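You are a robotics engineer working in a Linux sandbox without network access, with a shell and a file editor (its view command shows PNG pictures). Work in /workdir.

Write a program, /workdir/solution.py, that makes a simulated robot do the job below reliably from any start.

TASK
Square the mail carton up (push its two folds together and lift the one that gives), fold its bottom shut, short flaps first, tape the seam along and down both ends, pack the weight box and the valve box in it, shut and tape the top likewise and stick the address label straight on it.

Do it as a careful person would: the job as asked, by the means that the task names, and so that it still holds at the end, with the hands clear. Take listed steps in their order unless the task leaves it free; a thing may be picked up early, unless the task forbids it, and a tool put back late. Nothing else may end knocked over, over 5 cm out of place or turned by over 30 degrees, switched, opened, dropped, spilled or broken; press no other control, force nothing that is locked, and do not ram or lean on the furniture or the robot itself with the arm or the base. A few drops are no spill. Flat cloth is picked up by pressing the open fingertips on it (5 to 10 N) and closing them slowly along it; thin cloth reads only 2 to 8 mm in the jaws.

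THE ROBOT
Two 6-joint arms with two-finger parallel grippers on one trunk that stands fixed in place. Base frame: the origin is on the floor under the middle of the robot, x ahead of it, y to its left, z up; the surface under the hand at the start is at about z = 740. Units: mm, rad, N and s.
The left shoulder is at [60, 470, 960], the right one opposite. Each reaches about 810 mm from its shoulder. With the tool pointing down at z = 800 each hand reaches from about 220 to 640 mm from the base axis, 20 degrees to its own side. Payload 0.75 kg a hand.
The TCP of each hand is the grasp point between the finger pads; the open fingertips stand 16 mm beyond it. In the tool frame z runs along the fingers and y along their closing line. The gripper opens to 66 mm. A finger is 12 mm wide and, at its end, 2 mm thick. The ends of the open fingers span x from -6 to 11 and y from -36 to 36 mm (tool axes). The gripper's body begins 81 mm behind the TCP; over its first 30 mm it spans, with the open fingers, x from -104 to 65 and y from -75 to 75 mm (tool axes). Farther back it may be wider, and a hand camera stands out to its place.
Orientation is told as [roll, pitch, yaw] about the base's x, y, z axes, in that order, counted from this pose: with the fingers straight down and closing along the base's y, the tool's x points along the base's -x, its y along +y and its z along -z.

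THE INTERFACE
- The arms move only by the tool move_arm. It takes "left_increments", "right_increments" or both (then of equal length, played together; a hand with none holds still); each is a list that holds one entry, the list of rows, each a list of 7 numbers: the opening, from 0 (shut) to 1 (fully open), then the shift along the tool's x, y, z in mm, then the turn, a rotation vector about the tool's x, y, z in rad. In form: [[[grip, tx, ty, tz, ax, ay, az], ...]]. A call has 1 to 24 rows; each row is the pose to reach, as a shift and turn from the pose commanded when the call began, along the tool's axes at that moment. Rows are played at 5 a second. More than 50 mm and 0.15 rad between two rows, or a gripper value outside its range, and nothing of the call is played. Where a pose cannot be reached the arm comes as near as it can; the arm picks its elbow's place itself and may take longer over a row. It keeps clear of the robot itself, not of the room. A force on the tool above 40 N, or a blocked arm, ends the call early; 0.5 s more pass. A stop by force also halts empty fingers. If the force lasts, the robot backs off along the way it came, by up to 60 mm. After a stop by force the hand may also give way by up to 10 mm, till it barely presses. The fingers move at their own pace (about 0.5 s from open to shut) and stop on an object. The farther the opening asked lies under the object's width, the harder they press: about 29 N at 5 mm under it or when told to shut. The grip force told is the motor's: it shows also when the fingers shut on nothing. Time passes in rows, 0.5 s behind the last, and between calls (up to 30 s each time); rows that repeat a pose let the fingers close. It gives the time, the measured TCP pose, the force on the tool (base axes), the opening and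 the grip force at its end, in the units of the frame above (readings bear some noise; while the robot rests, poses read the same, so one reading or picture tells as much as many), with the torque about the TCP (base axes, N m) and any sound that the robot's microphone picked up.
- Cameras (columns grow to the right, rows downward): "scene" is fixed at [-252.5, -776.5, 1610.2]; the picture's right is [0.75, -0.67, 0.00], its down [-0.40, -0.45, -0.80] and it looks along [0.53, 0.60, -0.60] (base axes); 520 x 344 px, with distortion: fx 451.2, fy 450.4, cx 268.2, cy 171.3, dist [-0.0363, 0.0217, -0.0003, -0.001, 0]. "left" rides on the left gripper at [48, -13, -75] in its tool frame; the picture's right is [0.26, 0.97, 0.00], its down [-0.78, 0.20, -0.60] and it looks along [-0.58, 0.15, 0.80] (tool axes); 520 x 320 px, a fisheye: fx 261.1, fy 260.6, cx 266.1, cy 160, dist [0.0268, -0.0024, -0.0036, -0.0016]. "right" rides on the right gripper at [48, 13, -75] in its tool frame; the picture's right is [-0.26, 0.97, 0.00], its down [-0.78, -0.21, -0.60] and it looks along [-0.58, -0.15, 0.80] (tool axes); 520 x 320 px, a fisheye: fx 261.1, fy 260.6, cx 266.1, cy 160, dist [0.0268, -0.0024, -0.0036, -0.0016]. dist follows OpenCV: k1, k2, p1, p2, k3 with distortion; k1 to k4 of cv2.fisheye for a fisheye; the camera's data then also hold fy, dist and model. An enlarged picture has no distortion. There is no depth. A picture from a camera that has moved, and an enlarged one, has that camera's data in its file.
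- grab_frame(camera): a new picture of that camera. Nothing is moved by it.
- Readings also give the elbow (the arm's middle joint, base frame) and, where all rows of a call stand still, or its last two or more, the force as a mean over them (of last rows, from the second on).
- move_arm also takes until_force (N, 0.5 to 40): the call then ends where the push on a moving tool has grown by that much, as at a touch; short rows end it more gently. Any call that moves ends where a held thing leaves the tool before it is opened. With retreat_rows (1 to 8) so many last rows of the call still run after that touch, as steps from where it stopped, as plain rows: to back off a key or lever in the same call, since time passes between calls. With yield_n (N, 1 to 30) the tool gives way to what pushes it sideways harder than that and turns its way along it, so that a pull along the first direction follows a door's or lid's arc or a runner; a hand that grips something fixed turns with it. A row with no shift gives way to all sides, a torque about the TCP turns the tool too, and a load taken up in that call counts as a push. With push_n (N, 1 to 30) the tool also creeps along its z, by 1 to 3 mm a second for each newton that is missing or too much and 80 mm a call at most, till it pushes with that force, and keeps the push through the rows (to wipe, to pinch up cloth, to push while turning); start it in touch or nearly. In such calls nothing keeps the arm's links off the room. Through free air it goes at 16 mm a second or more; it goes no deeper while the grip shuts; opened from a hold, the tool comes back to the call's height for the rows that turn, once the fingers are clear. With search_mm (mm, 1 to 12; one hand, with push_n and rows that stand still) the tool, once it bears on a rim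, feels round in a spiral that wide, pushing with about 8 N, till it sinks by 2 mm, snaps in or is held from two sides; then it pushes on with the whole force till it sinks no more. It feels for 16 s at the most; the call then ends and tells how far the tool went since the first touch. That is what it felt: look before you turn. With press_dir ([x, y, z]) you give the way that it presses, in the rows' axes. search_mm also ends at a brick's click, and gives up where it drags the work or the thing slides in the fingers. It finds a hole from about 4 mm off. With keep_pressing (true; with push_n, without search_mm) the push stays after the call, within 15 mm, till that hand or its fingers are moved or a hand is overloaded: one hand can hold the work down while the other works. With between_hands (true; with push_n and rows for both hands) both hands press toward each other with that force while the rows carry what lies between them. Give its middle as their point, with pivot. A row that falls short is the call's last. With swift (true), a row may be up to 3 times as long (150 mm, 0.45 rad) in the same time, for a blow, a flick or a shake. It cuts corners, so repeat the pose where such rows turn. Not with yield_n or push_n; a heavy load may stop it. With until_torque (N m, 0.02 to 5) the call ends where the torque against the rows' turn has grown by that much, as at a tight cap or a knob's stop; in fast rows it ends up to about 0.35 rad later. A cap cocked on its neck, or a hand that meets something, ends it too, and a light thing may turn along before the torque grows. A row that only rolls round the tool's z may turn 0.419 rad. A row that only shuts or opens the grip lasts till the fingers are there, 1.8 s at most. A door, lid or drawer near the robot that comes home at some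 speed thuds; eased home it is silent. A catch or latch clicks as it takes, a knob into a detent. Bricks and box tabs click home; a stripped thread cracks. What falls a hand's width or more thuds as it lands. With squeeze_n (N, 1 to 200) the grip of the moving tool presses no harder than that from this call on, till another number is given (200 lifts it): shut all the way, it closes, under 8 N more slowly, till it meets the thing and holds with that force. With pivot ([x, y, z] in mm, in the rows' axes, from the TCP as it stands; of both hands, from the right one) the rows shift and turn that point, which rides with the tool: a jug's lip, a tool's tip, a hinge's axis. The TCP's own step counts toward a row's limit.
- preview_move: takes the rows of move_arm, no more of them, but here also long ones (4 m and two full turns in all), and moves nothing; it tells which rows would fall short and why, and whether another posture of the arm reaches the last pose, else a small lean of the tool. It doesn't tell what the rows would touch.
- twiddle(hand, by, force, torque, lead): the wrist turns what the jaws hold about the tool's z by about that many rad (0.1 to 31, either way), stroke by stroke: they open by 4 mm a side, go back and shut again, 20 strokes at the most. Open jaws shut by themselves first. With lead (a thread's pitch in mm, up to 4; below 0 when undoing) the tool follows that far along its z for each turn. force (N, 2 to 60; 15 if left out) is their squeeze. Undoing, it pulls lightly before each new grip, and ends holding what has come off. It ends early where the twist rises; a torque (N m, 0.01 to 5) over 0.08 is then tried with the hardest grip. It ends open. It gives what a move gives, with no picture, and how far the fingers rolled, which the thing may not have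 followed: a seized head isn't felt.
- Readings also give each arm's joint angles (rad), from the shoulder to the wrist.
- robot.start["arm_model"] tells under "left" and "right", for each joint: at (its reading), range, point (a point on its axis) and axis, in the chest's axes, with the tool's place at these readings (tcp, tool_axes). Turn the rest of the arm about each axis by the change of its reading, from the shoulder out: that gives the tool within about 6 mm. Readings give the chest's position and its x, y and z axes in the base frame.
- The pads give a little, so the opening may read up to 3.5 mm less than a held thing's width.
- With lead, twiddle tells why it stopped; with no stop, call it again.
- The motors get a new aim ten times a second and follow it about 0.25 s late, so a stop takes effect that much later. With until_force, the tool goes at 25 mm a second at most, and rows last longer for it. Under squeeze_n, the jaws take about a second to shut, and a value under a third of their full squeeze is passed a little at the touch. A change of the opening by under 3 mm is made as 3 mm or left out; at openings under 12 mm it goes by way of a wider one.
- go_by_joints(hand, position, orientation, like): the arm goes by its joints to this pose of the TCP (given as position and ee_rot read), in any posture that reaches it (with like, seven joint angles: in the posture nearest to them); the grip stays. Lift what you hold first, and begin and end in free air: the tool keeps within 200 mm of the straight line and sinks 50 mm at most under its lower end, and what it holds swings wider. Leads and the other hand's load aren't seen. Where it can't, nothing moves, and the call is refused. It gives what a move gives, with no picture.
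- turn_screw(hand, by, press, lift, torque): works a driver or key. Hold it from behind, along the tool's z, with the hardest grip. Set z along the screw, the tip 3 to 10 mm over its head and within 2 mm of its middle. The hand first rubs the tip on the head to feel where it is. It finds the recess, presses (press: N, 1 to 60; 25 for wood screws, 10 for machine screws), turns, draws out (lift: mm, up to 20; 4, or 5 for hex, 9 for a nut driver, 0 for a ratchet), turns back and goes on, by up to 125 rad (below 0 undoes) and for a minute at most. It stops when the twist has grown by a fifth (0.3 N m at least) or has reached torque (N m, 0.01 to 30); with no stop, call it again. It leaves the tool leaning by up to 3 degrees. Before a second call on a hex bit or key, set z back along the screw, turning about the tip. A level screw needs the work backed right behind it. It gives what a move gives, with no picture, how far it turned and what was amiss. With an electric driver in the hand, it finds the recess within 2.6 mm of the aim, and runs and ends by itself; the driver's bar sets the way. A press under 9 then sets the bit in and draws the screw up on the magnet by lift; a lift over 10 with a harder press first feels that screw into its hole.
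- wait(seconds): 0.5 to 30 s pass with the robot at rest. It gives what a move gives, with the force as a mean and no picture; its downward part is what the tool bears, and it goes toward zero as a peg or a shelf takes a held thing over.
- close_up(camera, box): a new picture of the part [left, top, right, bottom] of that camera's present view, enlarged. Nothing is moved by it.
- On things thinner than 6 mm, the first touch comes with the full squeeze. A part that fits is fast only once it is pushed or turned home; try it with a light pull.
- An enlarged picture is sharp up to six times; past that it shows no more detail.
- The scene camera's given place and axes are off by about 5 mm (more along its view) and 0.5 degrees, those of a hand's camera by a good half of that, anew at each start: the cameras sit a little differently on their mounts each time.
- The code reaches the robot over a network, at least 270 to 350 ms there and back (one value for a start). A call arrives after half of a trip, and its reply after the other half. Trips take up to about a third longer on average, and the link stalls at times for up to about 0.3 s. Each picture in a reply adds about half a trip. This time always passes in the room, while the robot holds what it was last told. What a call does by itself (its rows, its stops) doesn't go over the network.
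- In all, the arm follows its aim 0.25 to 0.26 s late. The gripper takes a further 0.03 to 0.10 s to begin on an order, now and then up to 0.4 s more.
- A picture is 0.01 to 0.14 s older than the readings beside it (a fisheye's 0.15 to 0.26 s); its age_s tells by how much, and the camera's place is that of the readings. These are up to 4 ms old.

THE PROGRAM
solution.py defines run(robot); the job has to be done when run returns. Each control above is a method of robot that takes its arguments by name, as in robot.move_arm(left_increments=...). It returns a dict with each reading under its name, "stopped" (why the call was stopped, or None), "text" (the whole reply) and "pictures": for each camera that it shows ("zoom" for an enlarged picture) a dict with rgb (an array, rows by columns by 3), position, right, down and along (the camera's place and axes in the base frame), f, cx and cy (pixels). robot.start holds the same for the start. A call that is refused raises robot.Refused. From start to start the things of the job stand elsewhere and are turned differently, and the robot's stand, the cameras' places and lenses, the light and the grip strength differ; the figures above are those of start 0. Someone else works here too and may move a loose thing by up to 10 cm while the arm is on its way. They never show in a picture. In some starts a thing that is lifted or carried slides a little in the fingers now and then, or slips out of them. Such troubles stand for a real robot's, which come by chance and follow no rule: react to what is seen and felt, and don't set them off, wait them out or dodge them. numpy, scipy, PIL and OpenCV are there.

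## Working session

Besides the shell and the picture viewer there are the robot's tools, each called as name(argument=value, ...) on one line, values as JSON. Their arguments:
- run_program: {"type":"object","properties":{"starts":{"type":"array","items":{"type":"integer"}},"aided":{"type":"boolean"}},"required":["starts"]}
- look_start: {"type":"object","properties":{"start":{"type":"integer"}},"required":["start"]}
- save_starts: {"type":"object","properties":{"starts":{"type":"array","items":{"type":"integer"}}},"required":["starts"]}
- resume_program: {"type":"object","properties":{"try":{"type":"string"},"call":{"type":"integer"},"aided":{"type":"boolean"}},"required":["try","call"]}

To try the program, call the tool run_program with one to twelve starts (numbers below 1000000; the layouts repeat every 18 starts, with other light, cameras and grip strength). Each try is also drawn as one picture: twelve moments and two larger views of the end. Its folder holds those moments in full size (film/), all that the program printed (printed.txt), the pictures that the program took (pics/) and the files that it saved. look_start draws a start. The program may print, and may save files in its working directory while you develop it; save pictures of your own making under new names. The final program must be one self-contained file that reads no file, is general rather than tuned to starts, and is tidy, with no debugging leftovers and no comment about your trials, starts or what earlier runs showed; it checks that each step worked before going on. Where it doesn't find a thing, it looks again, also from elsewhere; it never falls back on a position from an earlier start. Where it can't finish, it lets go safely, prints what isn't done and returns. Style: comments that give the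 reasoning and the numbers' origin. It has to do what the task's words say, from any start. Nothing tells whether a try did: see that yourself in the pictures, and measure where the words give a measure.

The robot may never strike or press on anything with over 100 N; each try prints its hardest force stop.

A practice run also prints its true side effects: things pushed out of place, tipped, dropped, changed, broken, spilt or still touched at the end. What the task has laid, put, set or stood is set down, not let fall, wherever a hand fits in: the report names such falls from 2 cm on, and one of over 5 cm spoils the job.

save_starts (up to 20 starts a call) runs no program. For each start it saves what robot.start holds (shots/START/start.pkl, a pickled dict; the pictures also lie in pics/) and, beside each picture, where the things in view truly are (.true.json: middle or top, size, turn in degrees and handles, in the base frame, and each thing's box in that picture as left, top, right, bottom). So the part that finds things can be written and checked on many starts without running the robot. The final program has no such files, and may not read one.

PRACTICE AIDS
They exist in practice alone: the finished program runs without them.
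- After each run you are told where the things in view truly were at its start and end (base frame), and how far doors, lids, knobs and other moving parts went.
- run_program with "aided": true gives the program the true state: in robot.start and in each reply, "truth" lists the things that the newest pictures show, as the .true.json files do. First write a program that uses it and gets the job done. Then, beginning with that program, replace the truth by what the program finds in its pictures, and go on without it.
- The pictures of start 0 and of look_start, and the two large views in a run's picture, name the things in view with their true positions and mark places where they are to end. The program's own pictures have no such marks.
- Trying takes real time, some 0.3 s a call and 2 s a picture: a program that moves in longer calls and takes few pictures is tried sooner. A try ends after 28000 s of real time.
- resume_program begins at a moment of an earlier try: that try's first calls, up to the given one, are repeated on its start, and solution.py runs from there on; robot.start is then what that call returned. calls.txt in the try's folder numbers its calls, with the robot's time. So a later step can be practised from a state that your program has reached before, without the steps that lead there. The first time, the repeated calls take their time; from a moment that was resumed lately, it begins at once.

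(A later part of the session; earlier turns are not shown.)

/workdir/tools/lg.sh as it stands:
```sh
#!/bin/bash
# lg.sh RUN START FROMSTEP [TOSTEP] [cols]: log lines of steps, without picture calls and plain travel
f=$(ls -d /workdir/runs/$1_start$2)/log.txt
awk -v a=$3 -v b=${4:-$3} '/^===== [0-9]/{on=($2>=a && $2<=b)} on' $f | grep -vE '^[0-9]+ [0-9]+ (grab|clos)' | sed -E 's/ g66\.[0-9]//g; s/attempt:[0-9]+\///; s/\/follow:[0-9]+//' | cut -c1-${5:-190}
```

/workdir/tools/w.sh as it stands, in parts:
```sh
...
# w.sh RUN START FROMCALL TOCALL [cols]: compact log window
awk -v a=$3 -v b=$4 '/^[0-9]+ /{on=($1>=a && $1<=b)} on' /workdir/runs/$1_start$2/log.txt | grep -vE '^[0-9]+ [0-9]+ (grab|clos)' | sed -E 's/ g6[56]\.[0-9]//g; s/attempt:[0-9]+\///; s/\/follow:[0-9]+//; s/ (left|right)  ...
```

```bash
cd /workdir && tools/lg.sh 074 0 12 12 200 | sed -E 's/ t90//; s/ [bflr][bt]-?0\b//g' | awk '/take_gun/{exit} {print}' | cut -c1-190; echo; tools/lg.sh 074 8 6 6 200 | sed -E 's/ t90//; s/ [bflr][bt]-?0\b//g' | awk '/take_gun/{exit} {print}' | cut -c1-190
```

```text
===== 12 shut and tape the top cpu 52
389 978 seal:406/bring:190 l[269 -36 1028] e[1 0 0] F[-6 15 -7]
390 982 seal:406/bring:190 r[239 -269 1057] e[0 -1 0] F[6 5 2] g65.7
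@ look carton [398 -195 24 -2 92 -41 -38] err [-4.6 -2.9 0.4] n478 w0.00 s0.4 | K[402 -192 792] y24 bb90 bt-38 fb90 ft-38 lb90 lt90 lw92 rb90 rt93
394 990 bring:196/handle:172 l[310 -22 1069] e[1 -1 0] F[4 -9 1] g61.0
395 994 bring:196/handle:172 l[330 -45 872] e[0 -2 0] F[-4 6 3] g61.0
396 999 bring:196/handle:172 r[428 -308 959] e[0 0 1] F[-10 -1 0] g60.7
397 1002 bring:196/handle:172 r[466 -347 872] e[0 0 1] F[-10 1 2] g60.7
398 1003 handle:173 l[335 -56 820] e[0 -2 -1] F[-3 5 5] g61.0 r[462 -335 822] e[1 1 1] F[-9 0 4] g60.7
399 1004 bring:196/handle:174 l[335 -56 821] e[0 -3 0] F[4 -6 -7] g61.0
400 1005 bring:196/handle:174 l[335 -54 821] e[-1 -1 0] F[4 -8 -6] g61.0 r[463 -336 821] e[2 0 0] F[9 -1 -6] g60.7
401 1006 bring:196/handle:174 r[462 -336 822] e[0 0 1] F[11 1 -6] g60.7
@ look carton [398 -195 26 -2 92 -45 -37] err [-4.4 -3.4 2.1] n381 w0.00 s0.2 | K[402 -192 792] y24 bb90 bt-38 fb90 ft-38 lb90 lt90 lw92 rb90 rt93
405 1009 handle:177 l[330 -55 821] e[-1 1 0] F[-1 2 -3] g61.0 r[465 -334 822] e[0 0 1] F[-10 0 3] g60.7
406 1011 handle:177 l[329 -73 822] e[-9 -4 1] F[-10 14 -5] g59.1 r[461 -323 822] e[2 -1 1] F[16 -10 -3] g58.9 | K[399 -195 793] y26 bb90 bt-38 fb90 ft-38 lb90 lt90 lw92 rb90 rt93
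407 1012 handle:181 l[329 -73 822] e[-9 -4 1] F[-9 15 -4] g59.1 r[461 -323 822] e[2 -1 1] F[16 -11 -3] g58.9
408 1014 handle:181 l[345 -80 821] e[-9 -5 0] F[-13 18 5] g58.9 r[487 -326 822] e[1 -2 1] F[-7 -7 3] g58.5 | K[420 -200 792] y29 bb90 bt-38 fb90 ft-38 lb90 lt89 lw92 rb90 rt93
409 1014 handle:181 l[345 -80 821] e[-9 -5 0] F[-13 17 6] g58.9 r[488 -326 822] e[2 -2 1] F[-6 -8 3] g58.5
410 1018 handle:186 l[341 -48 880] e[1 2 -2] F[3 -7 -6] g58.3 r[500 -351 882] e[0 0 0] F[-2 0 -4] g58.2 | K[421 -200 792] y29 bb90 bt-38 fb90 ft-38 lb90 lt89 lw92 rb90 rt93
411 1023 seal:406/bring:197 l[274 -22 913] e[-2 2 -5] F[-5 8 1]
412 1028 seal:406/bring:197 l[269 -17 995] e[-2 1 -1] F[-3 9 -3] | K[421 -200 792] y29 bb90 bt-38 fb90 ft-38 lt89 lw92 rb90 rt93
413 1034 seal:406/bring:197 r[338 -434 1051] e[-2 -2 -2] F[0 0 -4] | K[421 -200 792] y29 bb90 bt-38 fb90 ft-38 lb90 lt89 lw92 rt93
414 1036 seal:406/bring:197 r[256 -270 1056] e[-1 -4 -3] F[1 0 -4] | K[421 -200 792] y29 bb90 bt-38 fb90 ft-38 lb90 lt89 lw92 rb90 rt93
@ look carton [416 -203 28 -2 92 -41 -38] err [-4.7 -2.8 0.5] n467 w0.00 s0.3 | K[421 -200 792] y29 bb90 bt-38 fb90 ft-38 lb90 lt89 lw92 rb90 rt93
418 1042 seal:408/fold:292 l[552 -52 930] e[0 1 0] F[2 -1 3] | K[421 -201 792] y29 bt-38 fb90 ft-38 lb90 lt89 lw92 rt93
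419 1046 seal:408/fold:292 r[207 -222 932] e[-1 -2 -1] F[2 1 4] | K[420 -201 792] y29 bb90 bt-38 fb90 ft-38 lb90 lt89 lw92 rt93
420 1048 fold:293 l[566 -44 904] e[0 0 0] F[7 3 10] g65.0 r[205 -222 891] e[-4 -2 4] F[-12 -12 19] g63.0 | K[426 -197 792] y28 bb90 bt-50 fb90 ft-43 lb90 lt89 lw92 rt93
421 1049 seal:408/fold:294 l[566 -42 903] e[14 10 18] F[6 9 16] g63.6 FAR q[-43 52 57 -47 21 53] now[-42 51 57 -48 21 52] left joints allow a turn about the tool's z of: [2.094, -4.014] | K[
@ TROUBLE an arm fell short ['seal:408', 'fold:294', 'settle:-1111', 'arrive:-1115', 'check:-1404']
422 1051 recover:508/back_out:498 r[210 -239 935] e[-2 -3 -3] F[-1 1 -6] | K[401 -223 792] y33 bb90 bt-29 fb90 ft-66 lb90 lt89 lw92 rt93
423 1054 recover:508/back_out:498 l[498 -1 942] e[-12 -9 -16] F[9 -7 -2] FAR q[-40 32 79 -52 23 61] now[-42 34 79 -51 24 61] left joints allow a turn about the tool's z of: [1.92, -4.014] | 
424 1058 recover:516/rest:35 l[332 413 1048] e[5 -4 -1] F[7 -1 2] | K[400 -225 792] y34 bb90 bt-30 fb90 ft-38 lb90 lt89 lw92 rb90 rt93
425 1063 recover:516/rest:35 r[330 -513 1034] e[-2 16 -8] F[-5 1 -4] | K[400 -225 792] y34 bb90 bt-30 fb90 ft-38 lt89 rb90 rt93
426 1065 recover:516/rest:35 r[324 -559 1046] e[-2 1 -4] F[-6 2 -6] | K[400 -224 792] y34 bb90 bt-30 lt89 rb90 rt93
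427 1069 seal:406/bring:190 l[213 -59 983] e[0 0 0] F[-3 12 -3] | K[399 -225 792] y34 bb90 bt-30 fb90 ft-38 lb90 lt89 lw92 rt93
428 1071 seal:406/bring:190 l[229 -60 993] e[1 1 -5] F[-1 2 -4]
429 1074 seal:406/bring:190 r[302 -343 1058] e[-3 -3 -2] F[0 -1 -7] | K[400 -225 792] y34 bb90 bt-30 fb90 ft-38 lb90 lt89 lw92 rb90 rt93
@ look carton [395 -228 34 -2 93 -43 -29] err [-4.9 -2.8 0.5] n437 w0.00 s0.3 | K[400 -225 792] y34 bb90 bt-30 fb90 ft-38 lb90 lt89 lw92 rb90 rt93
433 1090 bring:196/handle:172 l[231 -76 1023] e[0 1 -1] F[3 -7 -2] g61.0
434 1094 bring:196/handle:172 l[312 -85 872] e[0 -2 0] F[-3 8 3] g61.0
435 1100 bring:196/handle:172 r[478 -373 872] e[0 0 1] F[-10 1 3] g61.0
436 1101 handle:173 l[319 -95 821] e[0 -2 0] F[-3 8 5] g61.0 r[470 -361 819] e[-1 1 -2] F[-6 0 3] g61.0
437 1102 bring:196/handle:174 l[317 -95 821] e[-1 -2 0] F[3 -8 -6] g61.0 r[472 -361 822] e[1 1 1] F[10 -2 -6] g61.0
438 1103 bring:196/handle:174 l[319 -93 822] e[0 0 0] F[4 -8 -6] g61.0 r[472 -361 822] e[0 1 0] F[-10 2 3] g61.0
@ look carton [395 -228 36 -3 92 -44 -29] err [-4.7 -3.1 2.3] n371 w0.00 s0.2 | K[400 -225 792] y34 bb90 bt-30 fb90 ft-38 lb90 lt89 lw92 rb90 rt93
442 1106 handle:177 l[320 -93 823] e[1 1 2] F[0 -1 -4] g61.0 r[472 -361 821] e[0 1 0] F[-11 2 3] g61.0
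443 1108 handle:177 l[331 -103 822] e[5 3 1] F[-8 18 -4] g61.0 r[464 -353 822] e[0 -3 0] F[8 -12 0] g61.0 | K[402 -225 792] y33 bb90 bt-30 fb90 ft-38 lb90 lt89 lw92 rb90 rt93
444 1109 handle:181 l[331 -103 822] e[5 3 1] F[-8 19 -4] g61.0 r[464 -353 822] e[0 -3 0] F[9 -12 1] g61.0
445 1111 handle:181 l[369 -68 823] e[4 1 1] F[1 0 -5] g58.9 r[495 -322 822] e[-1 -5 0] F[-10 -13 6] g59.1 | K[436 -192 792] y31 bb90 bt-30 fb90 ft-38 lb90 lt89 lw92 rb90 rt93
446 1112 handle:181 l[369 -68 823] e[4 1 1] F[1 0 -7] g58.9 r[495 -322 822] e[-1 -5 0] F[-10 -13 6] g59.1
447 1115 handle:186 l[352 -41 881] e[1 1 0] F[4 -6 -7] g58.2 r[510 -344 882] e[0 -1 1] F[-2 1 -4] g58.2 | K[436 -191 792] y31 bb90 bt-30 fb90 ft-38 lb90 lt89 lw92 rb90 rt93
448 1121 seal:406/bring:197 l[270 -22 992] e[0 1 -1] F[-4 9 -2] | K[437 -191 792] y31 bb90 bt-30 fb90 ft-38 lt89 lw92 rb90 rt93
449 1126 seal:406/bring:197 l[247 -57 998] e[0 0 0] F[-3 13 -4]
450 1132 seal:406/bring:197 r[349 -447 1053] e[-3 -2 -2] F[-7 0 -5] | K[436 -191 792] y31 bb90 bt-30 fb90 ft-38 lb90 lt89 lw92 rt93
451 1134 seal:406/bring:197 r[324 -327 1057] e[-2 -3 -2] F[-6 -3 -5] | K[436 -191 792] y31 bb90 bt-30 fb90 ft-38 lb90 lt89 lw92 rb90 rt93
@ look carton [432 -194 31 -2 93 -45 -29] err [-4.9 -2.8 0.2] n437 w0.00 s0.4 | K[436 -191 792] y31 bb90 bt-30 fb90 ft-38 lb90 lt89 lw92 rb90 rt93
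455 1139 seal:408/fold:292 l[561 -36 927] e[0 0 2] F[2 -1 3] | K[436 -192 792] y31 bt-30 fb90 ft-38 lb90 lt89 lw92 rb90 rt93
456 1143 seal:408/fold:292 r[222 -224 928] e[-1 -2 -1] F[0 1 4] | K[436 -191 792] y31 bb90 bt-30 fb90 ft-38 lb90 lt89 lw92 rt93
457 1144 fold:293 l[572 -30 891] e[0 0 0] F[4 2 7] g65.3 r[223 -223 882] e[0 -2 -1] F[0 0 4] g65.8 | K[434 -196 792] y33 bb90 bt-30 fb90 ft-54 lb90 lt89 lw92 rt93
458 1146 seal:408/fold:294 l[568 -31 886] e[7 5 5] F[8 5 9] g64.7 | K[432 -200 792] y34 bb90 bt-26 fb90 ft-58 lb90 lt89 lw92 rt93
459 1147 seal:408/fold:294 l[568 -30 883] e[6 6 3] F[2 8 10] g64.3 r[223 -223 882] e[0 -2 -1] F[-5 -7 2] g65.6 | K[431 -200 792] y34 bb90 bt-25 fb90 ft-60 lb90 lt89 lw92 rt93
460 1148 seal:408/fold:294 l[567 -32 883] e[5 4 3] F[9 9 10] g64.1 r[223 -221 883] e[0 0 0] F[-6 -6 4] g65.6 | K[429 -201 792] y34 bb90 bt-22 fb90 ft-60 lb90 lt89 lw92 rt93
461 1149 seal:408/fold:294 l[567 -31 881] e[5 6 0] F[3 12 11] g63.8 | K[428 -201 792] y34 bb90 bt-22 fb90 ft-62 lb90 lt89 lw92 rt93
462 1150 seal:408/fold:294 l[567 -31 881] e[5 6 0] F[4 12 11] g63.8
463 1156 fold:296 l[435 -111 896] e[-30 -16 -15] F[5 0 9] g65.5 FAR q[-53 44 68 -21 13 21] now[-56 45 68 -23 13 23] left joints allow a turn about the tool's z of: [2.618, -3.491] right join
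464 1158 fold:296 l[422 -122 860] e[-25 -15 -2] F[-4 12 13] g65.6 FAR q[-56 50 63 -7 19 6] now[-58 50 63 -7 19 6] left joints allow a turn about the tool's z of: [2.967, -3.142] right joints
@ TROUBLE the long flaps did not fold ['seal:408', 'fold:297', 'arrived:31', 'check:-1404']
465 1164 recover:503 l[483 -89 904] e[-39 -29 -17] F[-9 8 2] FAR q[-46 45 64 -37 17 40] now[-50 47 63 -37 19 41] left joints allow a turn about the tool's z of: [2.269, -3.665] right joints 
466 1167 recover:503 l[537 -54 861] e[-25 -18 -20] F[-10 7 3] FAR q[-42 52 60 -49 19 54] now[-44 53 60 -50 20 57] left joints allow a turn about the tool's z of: [2.094, -4.014] right joints
467 1170 recover:508/back_out:498 r[240 -250 988] e[-1 -1 0] F[-1 1 -6] | K[405 -219 792] y35 bt42 fb90 ft48 lb90 lt90 lw92 rb90 rt93
468 1172 recover:508/back_out:498 l[495 -37 945] e[-23 -19 -18] F[10 -10 -3] FAR q[-42 36 71 -42 25 48] now[-45 38 71 -41 25 48] left joints allow a turn about the tool's z of: [2.094, -3.84
469 1176 recover:516/rest:35 l[327 403 1044] e[0 0 0] F[6 -2 2] | K[406 -219 792] y35 bb90 bt42 fb90 ft48 lb90 lt90 lw92 rb90 rt93
470 1178 recover:516/rest:35 l[326 418 1049] e[-1 1 0] F[8 -2 3]
471 1183 recover:516/rest:35 r[329 -545 1047] e[2 15 -4] F[0 1 -6] | K[406 -219 792] y35 bb90 bt42 ft48 lt90 rb90 rt93
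472 1184 recover:516/rest:35 r[326 -558 1050] e[-1 2 0] F[-1 1 -5] | K[406 -218 792] y35 bb90 bt42 ft48 rb90 rt93
473 1187 seal:406/bring:190 l[389 43 1000] e[0 2 -1] F[-8 9 -2] | K[405 -219 792] y35 bt42 fb90 ft48 lb90 lt90 lw92 rt93
474 1192 seal:406/bring:190 r[261 -170 1064] e[-2 -2 1] F[-5 -7 -5] | K[405 -219 792] y35 bb90 bt42 fb90 ft48 lb90 lt90 lw92 rt93
@ look carton [400 -222 35 -2 93 49 44] err [-4.9 -2.5 0.8] n537 w0.00 s0.3 | K[405 -219 792] y35 bb90 bt42 fb90 ft48 lb90 lt90 lw92 rt93
478 1205 bring:196/handle:172 l[275 -38 994] e[-1 1 -2] F[6 -9 0] g61.0 | K[406 -219 792] y35 bb90 bt42 fb90 ft48 lb90 lt90 lw92 rb90 rt93
479 1211 bring:196/handle:172 l[317 -63 917] e[1 3 -2] F[-3 6 3] g61.0
480 1212 bring:196/handle:172 l[319 -74 871] e[1 3 -1] F[-3 8 4] g61.0
481 1217 bring:196/handle:172 r[484 -364 874] e[1 2 3] F[-11 2 4] g61.0
482 1218 handle:173 l[324 -84 820] e[0 3 -1] F[-3 6 5] g61.0 r[476 -352 823] e[-1 4 1] F[-7 0 3] g61.0
483 1219 bring:196/handle:174 l[325 -87 821] e[1 0 0] F[-2 6 4] g61.0 r[477 -354 820] e[0 2 -1] F[-5 1 3] g61.0
484 1220 bring:196/handle:174 r[478 -355 822] e[1 0 0] F[11 -1 -5] g61.0
@ look carton [400 -222 37 -3 94 50 49] err [-5.1 -3. 2.5] n333 w0.00 s0.2 | K[406 -219 792] y35 bb90 bt42 fb90 ft48 lb90 lt90 lw92 rb90 rt93
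488 1223 handle:177 l[325 -88 821] e[1 0 0] F[-3 6 5] g61.0 r[479 -356 823] e[1 0 1] F[10 -2 -6] g61.0
489 1226 handle:177 l[339 -96 822] e[8 4 0] F[-7 19 -4] g58.5 r[471 -347 822] e[0 -3 1] F[6 -12 2] g58.7 | K[408 -219 792] y33 bb90 bt42 fb90 ft48 lb90 lt90 lw92 rb90 rt93
490 1226 handle:181 l[339 -96 822] e[8 4 0] F[-7 19 -4] g58.5 r[471 -347 822] e[0 -3 1] F[6 -12 2] g58.7
491 1228 handle:181 l[370 -67 821] e[6 2 0] F[1 0 -6] g58.6 r[495 -322 822] e[-1 -5 1] F[-10 -14 7] g59.1 | K[436 -192 792] y32 bb90 bt42 fb90 ft48 lb90 lt90 lw92 rb90 rt93
492 1229 handle:181 l[371 -66 821] e[6 2 0] F[2 0 -7] g58.6 r[495 -321 822] e[-1 -4 1] F[-10 -13 6] g59.0
493 1232 handle:186 l[353 -42 880] e[2 0 -1] F[5 -7 -7] g58.2 r[510 -345 883] e[0 -1 2] F[-3 1 -3] g58.2 | K[436 -191 792] y32 bb90 bt42 fb90 ft48 lb90 lt90 lw92 rb90 rt93
494 1238 seal:406/bring:197 l[389 305 982] e[2 1 1] F[0 0 -5] | K[436 -191 792] y32 bb90 bt42 fb90 ft48 lb90 lt90 rb90 rt93
495 1243 seal:406/bring:197 l[392 11 973] e[4 0 -1] F[-9 11 -4] | K[436 -191 792] y32 bb90 bt42 fb90 ft48 lt90 lw92 rb90 rt93
496 1248 seal:406/bring:197 r[272 -178 1030] e[-2 -3 0] F[-4 -7 -3] | K[436 -191 792] y32 bb90 bt42 fb90 ft48 lb90 lt90 lw92 rt93
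@ look carton [431 -194 32 -2 94 49 44] err [-4.7 -2.7 0.7] n589 w0.00 s0.3 | K[436 -191 792] y32 bb90 bt42 fb90 ft48 lb90 lt90 lw92 rt93
500 1253 seal:408/fold:292 l[478 -86 967] e[2 0 -1] F[2 -2 3] | K[436 -191 792] y32 bb90 bt42 fb90 ft48 lb90 lt90 lw92 rb90 rt93
501 1258 seal:408/fold:292 r[313 -185 972] e[0 -3 1] F[2 1 3]
502 1259 fold:293 l[478 -86 922] e[1 0 -1] F[3 -2 4] r[314 -185 925] e[1 -2 0] F[2 0 4]
503 1260 seal:408/fold:294 l[476 -86 922] e[-1 0 -2] F[9 -10 -4] r[313 -183 925] e[-1 -1 -1] F[-7 -4 0]
504 1261 seal:408/fold:294 l[475 -86 924] e[-1 0 0] F[1 -1 -5]
505 1265 fold:296 l[444 -106 859] e[-2 0 -3] F[-7 10 7] r[349 -172 861] e[-1 1 -1] F[-5 -4 7] | K[436 -191 792] y32 bb90 bt90 fb90 ft90 lb90 lt90 lw92 rb90 rt93
506 1268 seal:409 r[397 -249 861] e[0 0 -1] F[-8 -1 6]
507 1272 seal:409 l[394 -135 860] e[-3 1 -2] F[4 -8 27] | K[436 -191 792] y32 bb90 bt90 fb90 ft90 lb90 lt91 lw92 rb90 rt93
508 1276 seal:409 r[441 -322 951] e[-1 0 -1] F[-3 1 -5]
509 1282 seal:411 r[282 -184 1001] e[-1 -2 0] F[6 7 2]
510 1283 seal:411 r[275 -177 998] e[-1 -2 1] F[6 8 2]
@ look carton [433 -193 29 0 90 91 92] err [-3.1 -2.2 -1.7] n335 w0.00 s0.4 | K[436 -191 792] y32 bb90 bt90 fb90 ft90 lb90 lt91 lw92 rb90 rt93

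===== 6 shut and tape the bottom cpu 59
132 403 seal:406/bring:190 l[273 -19 1024] e[0 2 1] F[-3 8 -2] g65.9
133 408 seal:406/bring:190 r[262 -248 1076] e[0 -1 -2] F[6 5 4] g65.9
@ look carton [400 -181 29 -2 92 0 -1] err [2.1 -3.6 0.1] n646 w0.00 s0.3 | K[398 -178 876] y30 bb-1 fb-1 lb95 lw88 rb96
137 427 bring:196/handle:172 l[289 24 1062] e[2 -2 -4] F[4 -8 -3] g60.5
138 430 bring:196/handle:172 l[323 -40 894] e[4 -3 -2] F[-3 6 5] g60.5
139 436 bring:196/handle:172 r[376 -510 1019] e[-4 -6 3] F[-7 3 -3] g58.9 | K[398 -178 876] y30 bb-1 fb-1 lb95 lw88 rb96
140 441 bring:196/handle:172 r[484 -326 896] e[3 0 0] F[-10 1 3] g58.9 | K[398 -178 876] y30 bb-1 fb-1 lb95 lw88 rb96
141 442 handle:173 l[329 -51 844] e[4 -4 -2] F[-1 5 5] g60.5 r[478 -315 846] e[2 0 0] F[-9 0 4] g58.9
142 443 bring:196/handle:174 l[325 -50 841] e[0 -2 -5] F[3 -6 -8] g60.5 r[476 -315 844] e[1 0 -2] F[10 -1 -4] g58.9
143 444 bring:196/handle:174 l[325 -47 846] e[0 0 0] F[3 -6 -7] g60.5 r[475 -315 844] e[0 0 -2] F[11 -1 -7] g58.9
144 445 bring:196/handle:174 r[475 -314 847] e[0 1 1] F[11 -1 -7] g58.9
@ look carton [400 -182 29 -2 92 -1 -2] err [1.6 -4.5 0.2] n190 w0.00 s0.9 | K[398 -178 876] y30 bb-1 fb-1 lb95 lw88 rb96
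148 449 handle:177 l[325 -47 846] e[1 1 0] F[1 -1 -5] g60.5 r[475 -314 847] e[0 1 1] F[-2 0 -2] g58.9
149 450 handle:177 l[331 -60 849] e[0 0 3] F[-8 13 -2] g60.5 r[468 -305 847] e[0 -2 1] F[11 -11 -1] g58.9 | K[399 -179 876] y30 bb-1 fb-1 lb90 lw89 rb93
150 452 handle:181 l[331 -60 850] e[0 0 4] F[-8 12 -4] g60.5 r[468 -305 847] e[0 -2 1] F[12 -12 -2] g58.9
151 453 handle:181 l[334 -92 850] e[-1 -1 4] F[-10 19 5] g60.5 r[467 -339 848] e[2 -2 2] F[16 -10 -8] g58.9 | K[400 -212 877] y29 bb-1 fb-1 lb90 lw88 rb93
152 454 handle:181 l[334 -92 850] e[-1 -1 4] F[-10 19 5] g60.5 r[467 -339 848] e[2 -2 2] F[15 -10 -8] g58.9 | K[400 -212 877] y29 bb-1 fb-1 lb90 lw89 rb93
153 458 handle:186 l[320 -64 907] e[-1 1 1] F[4 -6 -7] g60.5 r[479 -364 907] e[0 0 1] F[-1 2 -5] g58.9 | K[400 -212 876] y29 bb-1 fb-1 lb90 lw89 rb93
154 463 seal:406/bring:197 l[261 -17 1042] e[-3 4 1] F[-3 9 -3] g65.9
155 466 seal:406/bring:197 l[270 -46 1030] e[-3 3 4] F[-6 12 -3] g65.9
156 472 seal:406/bring:197 r[338 -548 1037] e[-5 2 -4] F[8 -3 3] g65.9
157 476 seal:406/bring:197 r[250 -277 1077] e[-4 -4 -5] F[2 1 -4] g65.9
@ look carton [402 -216 29 -1 91 0 -1] err [1.8 -3.5 -0.3] n689 w0.00 s0.3 | K[400 -212 876] y29 bb-1 fb-1 lb90 lw89 rb93
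161 483 seal:408/fold:292 l[499 -82 1059] e[-3 2 6] F[2 -1 5] g65.9 | K[400 -213 876] y29 bb-1 fb-1 lb90 lw89 rb93
162 488 seal:408/fold:292 r[224 -219 1052] e[-5 -4 -3] F[0 -1 3] g65.9
163 489 fold:293 l[500 -82 1015] e[-2 2 7] F[1 -1 4] g65.9 r[225 -219 1007] e[-4 -4 -4] F[0 -1 4] g65.9
164 490 seal:408/fold:294 l[500 -84 1004] e[-2 0 -4] F[-10 12 -2] g65.9 r[227 -217 1006] e[-2 -3 -5] F[-6 -4 -1] g65.9
165 491 seal:408/fold:294 l[501 -85 1006] e[-1 -1 -2] F[-2 3 0] g65.9 r[228 -215 1010] e[-1 0 -1] F[-5 -4 -2] g65.9
166 492 seal:408/fold:294 l[501 -84 1006] e[-1 -1 -3] F[9 -9 -1] g65.9
167 494 seal:408/fold:294 l[501 -84 1006] e[0 -1 -2] F[13 -13 0] g65.9
168 500 fold:296 l[422 -128 951] e[0 0 0] F[-6 12 4] g65.9 r[320 -189 951] e[-1 2 -1] F[1 0 7] g65.9 | K[406 -217 876] y36 bb84 fb85 lb90 lw92 rb93
169 501 fold:296 l[421 -129 945] e[0 0 0] F[-7 12 4] g65.9 r[322 -188 945] e[0 2 -1] F[1 0 9] g65.9 | K[406 -217 876] y36 bb90 fb90 lb90 lw92 rb93
170 504 seal:409 r[366 -268 945] e[1 2 -1] F[-7 1 5] g65.9
171 508 seal:409 l[369 -157 944] e[-1 1 -1] F[0 -1 26] g65.9 | K[406 -217 876] y36 bb90 fb90 lb91 lw92 rb93
172 512 seal:409 r[406 -345 1036] e[0 0 1] F[-8 0 -2] g65.9
173 517 seal:411 r[257 -274 1036] e[0 0 -3] F[5 5 3] g65.9
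@ look carton [408 -221 36 2 90 92 92] err [1.9 -3.6 -0.7] n414 w0.00 s0.4 | K[406 -217 876] y36 bb90 fb90 lb91 lw92 rb93
```

```bash
cd /workdir && grep -nE "look weight|weight box has|look tape gun|left the tool|STOPPED" runs/074_start3/log.txt | cut -c1-220; tools/lg.sh 074 3 9 9 150 | head -34 | sed -E 's/\| K.*//'; ls runs/074_start3; head -c 1500 runs/074_start3/printed.txt
```

```text
73:@ look weight box [418 184 73] err [-1.8 0.8 0.1] n274 w0.01 s0.2 |
221:@ look tape gun [359 -556 9] unseen n226 w0.00 s0.4 |
229:@ look tape gun [360 -556 9] err [-4.3 -0.3 -0.6] n252 w0.00 s0.2 |
233:209 558 take_gun:331/follow:27 r[321 -578 911] e[0 0 0] F[-1 1 -1] g0.0 STOPPED stopped in row 20 (right hand): the held thing left the tool; the commanded pose is now th | K[399 -231 875] y38 t89 bb90 bt-2 fb53 ft16
235:210 562 attempt:525/recover:503 r[326 -581 810] e[0 0 0] F[3 0 4] g0.0 STOPPED stopped in row 19 (right hand): the force on the tool passed its limit at 55 N (the readin | K[399 -231 876] y39 t89 bb90 bt-1 fb53 ft13 
292:@ look tape gun [331 -588 2] unseen n145 w0.00 s0.5 |
297:@ look tape gun [331 -589 2] err [-4.5 -0.3 -0.9] n173 w0.00 s0.2 |
409:@ look weight box [367 259 0] err [-2. 1.1 -0.4] n301 w0.01 s0.3 |
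417:@ look weight box [367 259 0] err [-2.5 1.2 0.2] n273 w0.01 s0.3 |
438:@ look weight box [374 14 1] err [-1.1 0.6 -0.7] n205 w0.01 s0.2 |
439:@ TROUBLE the weight box has moved ['pack:133', 'take_box:50', 'glance:-2', 'check:-1404']
449:@ look weight box [373 14 2] err [-2.2 0.5 -0.5] n190 w0.01 s0.3 |
464:@ look weight box [375 14 2] err [-0.1 0.5 -0.4] n177 w0.01 s0.3 |
708:@ look tape gun [368 -558 8] err [-4.1 -0.1 -0.6] n238 w0.00 s0.4 |
714:@ look tape gun [368 -559 8] err [-3.9 -0.8 -0.7] n243 w0.00 s0.2 |
819:@ look tape gun [370 -557 9] err [-4.7 0.4 -0.5] n242 w0.00 s0.4 |
===== 9 pack the weight box cpu 64
365 953 pack:125/rest:35 r[324 -555 1049] e[-1 0 -1] F[-4 2 -3] g65.8 
366 957 pack:126 l[267 297 889] e[-1 1 -1] F[6 -6 -1] g65.8 
@ look weight box [367 259 0] err [-2. 1.1 -0.4] n301 w0.01 s0.3 |
369 962 carry:93/take_box:47 l[362 262 855] e[-1 3 -1] F[-6 5 2] g65.8 
370 963 take_box:48 l[361 263 800] e[-1 4 -1] F[1 0 4] g65.8
371 964 carry:93/take_box:49 l[363 261 798] e[0 2 -2] F[-5 5 1] g65.8
372 966 carry:93/take_box:49 l[363 260 799] e[0 0 -2] F[2 1 -5] g65.8
373 967 carry:93/take_box:49 l[362 259 801] e[0 0 0] F[6 -6 -3] g65.8
@ look weight box [367 259 0] err [-2.5 1.2 0.2] n273 w0.01 s0.3 |
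376 969 take_box:52 l[363 259 802] e[0 0 1] F[6 -4 -5] g65.8
377 971 take_box:52 l[367 260 775] e[0 0 2] F[-5 3 4] g65.8 
378 974 carry:93/take_box:54 l[368 259 774] e[2 0 1] F[-3 0 4] g54.2
379 975 take_box:56 l[365 261 777] e[-2 2 -4] F[0 0 -10] g54.2 
380 980 carry:94 l[285 1 776] e[0 1 -5] F[-5 11 0] g54.2 
381 982 set_down:65 l[286 -1 775] e[1 -1 3] F[1 -1 10] g54.6
382 984 carry:95/set_down:68 l[286 -1 772] e[1 -1 0] F[-1 2 2]
383 986 set_down:69 l[284 0 862] e[-1 0 -1] F[-1 0 -5] 
@ carry weight box {'goal': array([285.,   0.,   0.]), 'grasp': Grasp(shift=0, pitch=0.15, turn=0, lean=0), 'back': 0, 'up': 10} 12.0
384 990 pack:131/rest:35 l[334 430 1046] e[4 2 -1] F[7 -2 2] 
385 994 pack:132 r[243 -270 1058] e[0 -1 0] F[4 5 4] g65.8 
@ look carton [400 -201 21 1 1 -40 -38] err [-5.2 -0.6 -0.9] n465 w0.00 s0.5 
389 1000 pack:133/take_box:47 r[285 -1 845] e[0 -1 2] F[-4 -11 1] g65.8
390 1002 take_box:48 r[285 -1 802] e[0 -1 1] F[1 2 2] g65.8 
391 1003 pack:133/take_box:49 r[285 0 800] e[0 0 -1] F[1 3 3] g65.8
@ look weight box [374 14 1] err [-1.1 0.6 -0.7] n205 w0.01 s0.2 |
@ TROUBLE the weight box has moved ['pack:133', 'take_box:50', 'glance:-2', 'check:-1404']
394 1006 recover:508/back_out:498 r[283 -2 807] e[-1 -2 -3] F[1 5 -4] g65.8
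395 1007 recover:508/back_out:498 l[335 433 1056] e[2 2 0] F[-5 0 -5]
396 1008 recover:516/rest:35 l[332 431 1047] e[2 3 1] F[9 0 3]
397 1014 recover:516/rest:35 r[381 -466 1039] e[1 1 -2] F[8 2 2] g65.8 
398 1015 recover:516/rest:35 r[326 -555 1049] e[1 -1 -1] F[8 -3 3] g65.8 
399 1016 pack:125/rest:35 r[326 -556 1049] e[0 -1 -1] F[6 -1 2] g65.8
400 1020 pack:126 l[274 36 890] e[2 1 0] F[-5 9 0] 
calls.txt
film
film.png
log.txt
marks.pkl
pics
printed.txt
solution.py
truth.json
views.pkl
Trouble: an arm was stopped on its way.
Trouble: the weight box has moved.
Trouble: an arm fell short.
Trouble: the long flaps did not fold.
```

```bash
cd /workdir && awk '/take_gun/{c++} c>0 && c<16' runs/074_start3/log.txt | head -32 | cut -c1-210 | sed -E 's/\| K.*//'; cat tools/off.py tools/fake.py
```

```text
196 529 seal:412/take_gun:318 r[209 -482 946] e[0 0 -3] F[7 -1 3] g66.1
197 529 grab:right seal:412/take_gun:318
198 529 clos:scene seal:412/take_gun:318
@ look tape gun [359 -556 9] unseen n226 w0.00 s0.4 |
199 536 seal:412/take_gun:320 r[294 -544 907] e[-1 0 -4] F[-6 2 0] g59.1 
200 539 seal:412/take_gun:320 r[319 -578 877] e[-1 1 -4] F[-7 3 0] g59.1
201 541 take_gun:321/follow:27 r[321 -580 804] e[0 0 -2] F[3 -1 4] g59.1
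202 542 seal:412/take_gun:322 r[320 -578 805] e[-1 1 -1] F[5 -2 -5] g59.1
203 543 seal:412/take_gun:322 r[321 -579 806] e[0 1 0] F[7 -2 -4] g59.1
204 543 grab:right seal:412/take_gun:323
205 543 clos:scene seal:412/take_gun:323
@ look tape gun [360 -556 9] err [-4.3 -0.3 -0.6] n252 w0.00 s0.2 |
206 546 take_gun:327/follow:27 r[322 -580 806] e[0 1 0] F[1 0 -1] g59.1
207 548 take_gun:327/follow:27 r[321 -580 770] e[0 1 -1] F[4 0 5] g59.1
208 552 seal:412/take_gun:329 r[320 -580 769] e[-2 1 -2] F[0 0 4] g22.0
209 558 take_gun:331/follow:27 r[321 -578 911] e[0 0 0] F[-1 1 -1] g0.0 STOPPED stopped in row 20 (right hand): the held thing left the tool; the commanded pose is now th 
@ TROUBLE an arm was stopped on its way ['seal:412', 'take_gun:331', 'follow:27', 'move:-1140', 'play:-1169', 'check:-1404']
210 562 attempt:525/recover:503 r[326 -581 810] e[0 0 0] F[3 0 4] g0.0 STOPPED stopped in row 19 (right hand): the force on the tool passed its limit at 55 N (the readin 
211 564 recover:508/back_out:498 r[323 -581 858] e[-2 0 -2] F[-2 1 -5] g0.0
212 567 recover:508/back_out:498 l[374 -68 1101] e[12 19 66] F[7 -10 2] g65.8 FAR q[-61 26 70 0 36 -8] now[-59 20 71 1 33 -11] left joints allow a turn about the tool's z of: [3.142, -2.793] stops so far: 1, th
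213 570 recover:516/rest:35 l[322 443 1044] e[0 0 0] F[7 -1 2] g65.8 
214 572 recover:516/rest:35 l[328 428 1048] e[-2 0 1] F[-5 2 -4] g65.8
215 578 recover:516/rest:35 r[325 -553 1048] e[0 1 -3] F[1 0 -6] g65.8 
216 582 seal:406/bring:190 l[214 -80 980] e[-2 2 3] F[-3 10 -2] g65.8 
217 585 seal:406/bring:190 r[289 -354 1064] e[0 -2 -2] F[6 2 3] g65.8 
218 585 grab:left seal:406/bring:190
219 585 grab:right seal:406/bring:190
220 585 clos:scene seal:406/bring:190
@ look carton [401 -227 38 1 90 88 53] err [-3.5 0.1 -1.3] n376 w0.03 s0.3 
221 606 bring:196/handle:172 l[310 -70 962] e[-3 0 3] F[-4 7 3] g58.8
222 608 bring:196/handle:172 l[317 -83 898] e[-2 0 2] F[-3 6 4] g58.8
223 614 bring:196/handle:172 r[432 -437 969] e[0 -1 -4] F[-10 2 -1] g58.8
"""offline helpers: from off import *"""
import sys,glob,pickle,json,time,numpy as np
exec(compile(''.join(open(f).read() for f in sorted(glob.glob('/workdir/src/[1-7]_*.py'))),'src','exec'))
np.set_printoptions(precision=1,suppress=True,linewidth=200); D=np.degrees
def load(d,step=None,ns=None):
    d=glob.glob(f'/workdir/runs/{d}')[0]; M={'left':Arm('left'),'right':Arm('right'),'scene':Stand()}; V=[]
    for r in pickle.load(open(d+'/views.pkl','rb')):
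        if step and r['step']!=step or ns and r['n'] not in ns: continue
        p=dict(r['pic']); p['rgb']=cv2.imdecode(np.frombuffer(p['rgb'],np.uint8),1); m=M[r['cam']]
        if r['cam']!='scene': m.read(r['reply'])
        for h in M: M[h].cal=r['cal'][h].copy()
        v=View(p,m); v.rgb=p['rgb']; v.truth=r['truth']; v.n=r['n']; v.cam=r['cam']; V.append(v)
    return V,M,json.load(open(d+'/truth.json'))
COL={'table':(0,110,110),'card':(190,140,80),'yellow':(255,240,0),'blue':(40,60,255),'red':(255,0,0),'white':(255,255,255)}
def classes(v):
    o=np.zeros_like(v.rgb); o[:]=110; o[v.dark]=30
    for k,c in COL.items(): o[v.mask[k]]=c
    return o
def overlay(v,bodies=(),colours=()):
    o=v.rgb.copy(); eye,axes=v.place()
    for c in colours:
        uv,ok=v.pixels(eye+v.outline(c)[0]@axes.T*100)
        for p in uv[ok]: o[int(p[1]+.5),int(p[0]+.5)]=(255,0,255)
    for b in bodies:
        e=silhouette(b,eye); uv,ok=v.pixels(eye+edge_planes(b,eye,*e)[0]*100)
        for p in uv[ok]: cv2.circle(o,(int(p[0]+.5),int(p[1]+.5)),1,(0,0,255),-1)
    return o
def mont(ims,cols,sc=1,f='/workdir/pics/m.png'):
    ims=[cv2.resize(np.pad(i,((0,max(0,344-i.shape[0])),(0,max(0,520-i.shape[1])),(0,0)))[:344,:520],None,fx=sc,fy=sc,interpolation=cv2.INTER_AREA) for i in ims]
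    ims+=[ims[0]*0]*(-len(ims)%cols); cv2.imwrite(f,np.vstack([np.hstack(ims[i:i+cols]) for i in range(0,len(ims),cols)])[...,::-1])
from off import *
class Rob0:
    def __init__(s): s.start=pickle.load(open('/workdir/shots/3/start.pkl','rb'))
def layout(s,cls=None):
    J=(cls or Looker)(Rob0()); x,J.table,J.tall,J.left.cal,J.right.cal,J.stand.cal=pickle.load(open(f'/workdir/cal/s{s}.pkl','rb'))
    for k,v in x.items(): J.place(k,v)
    return J
```

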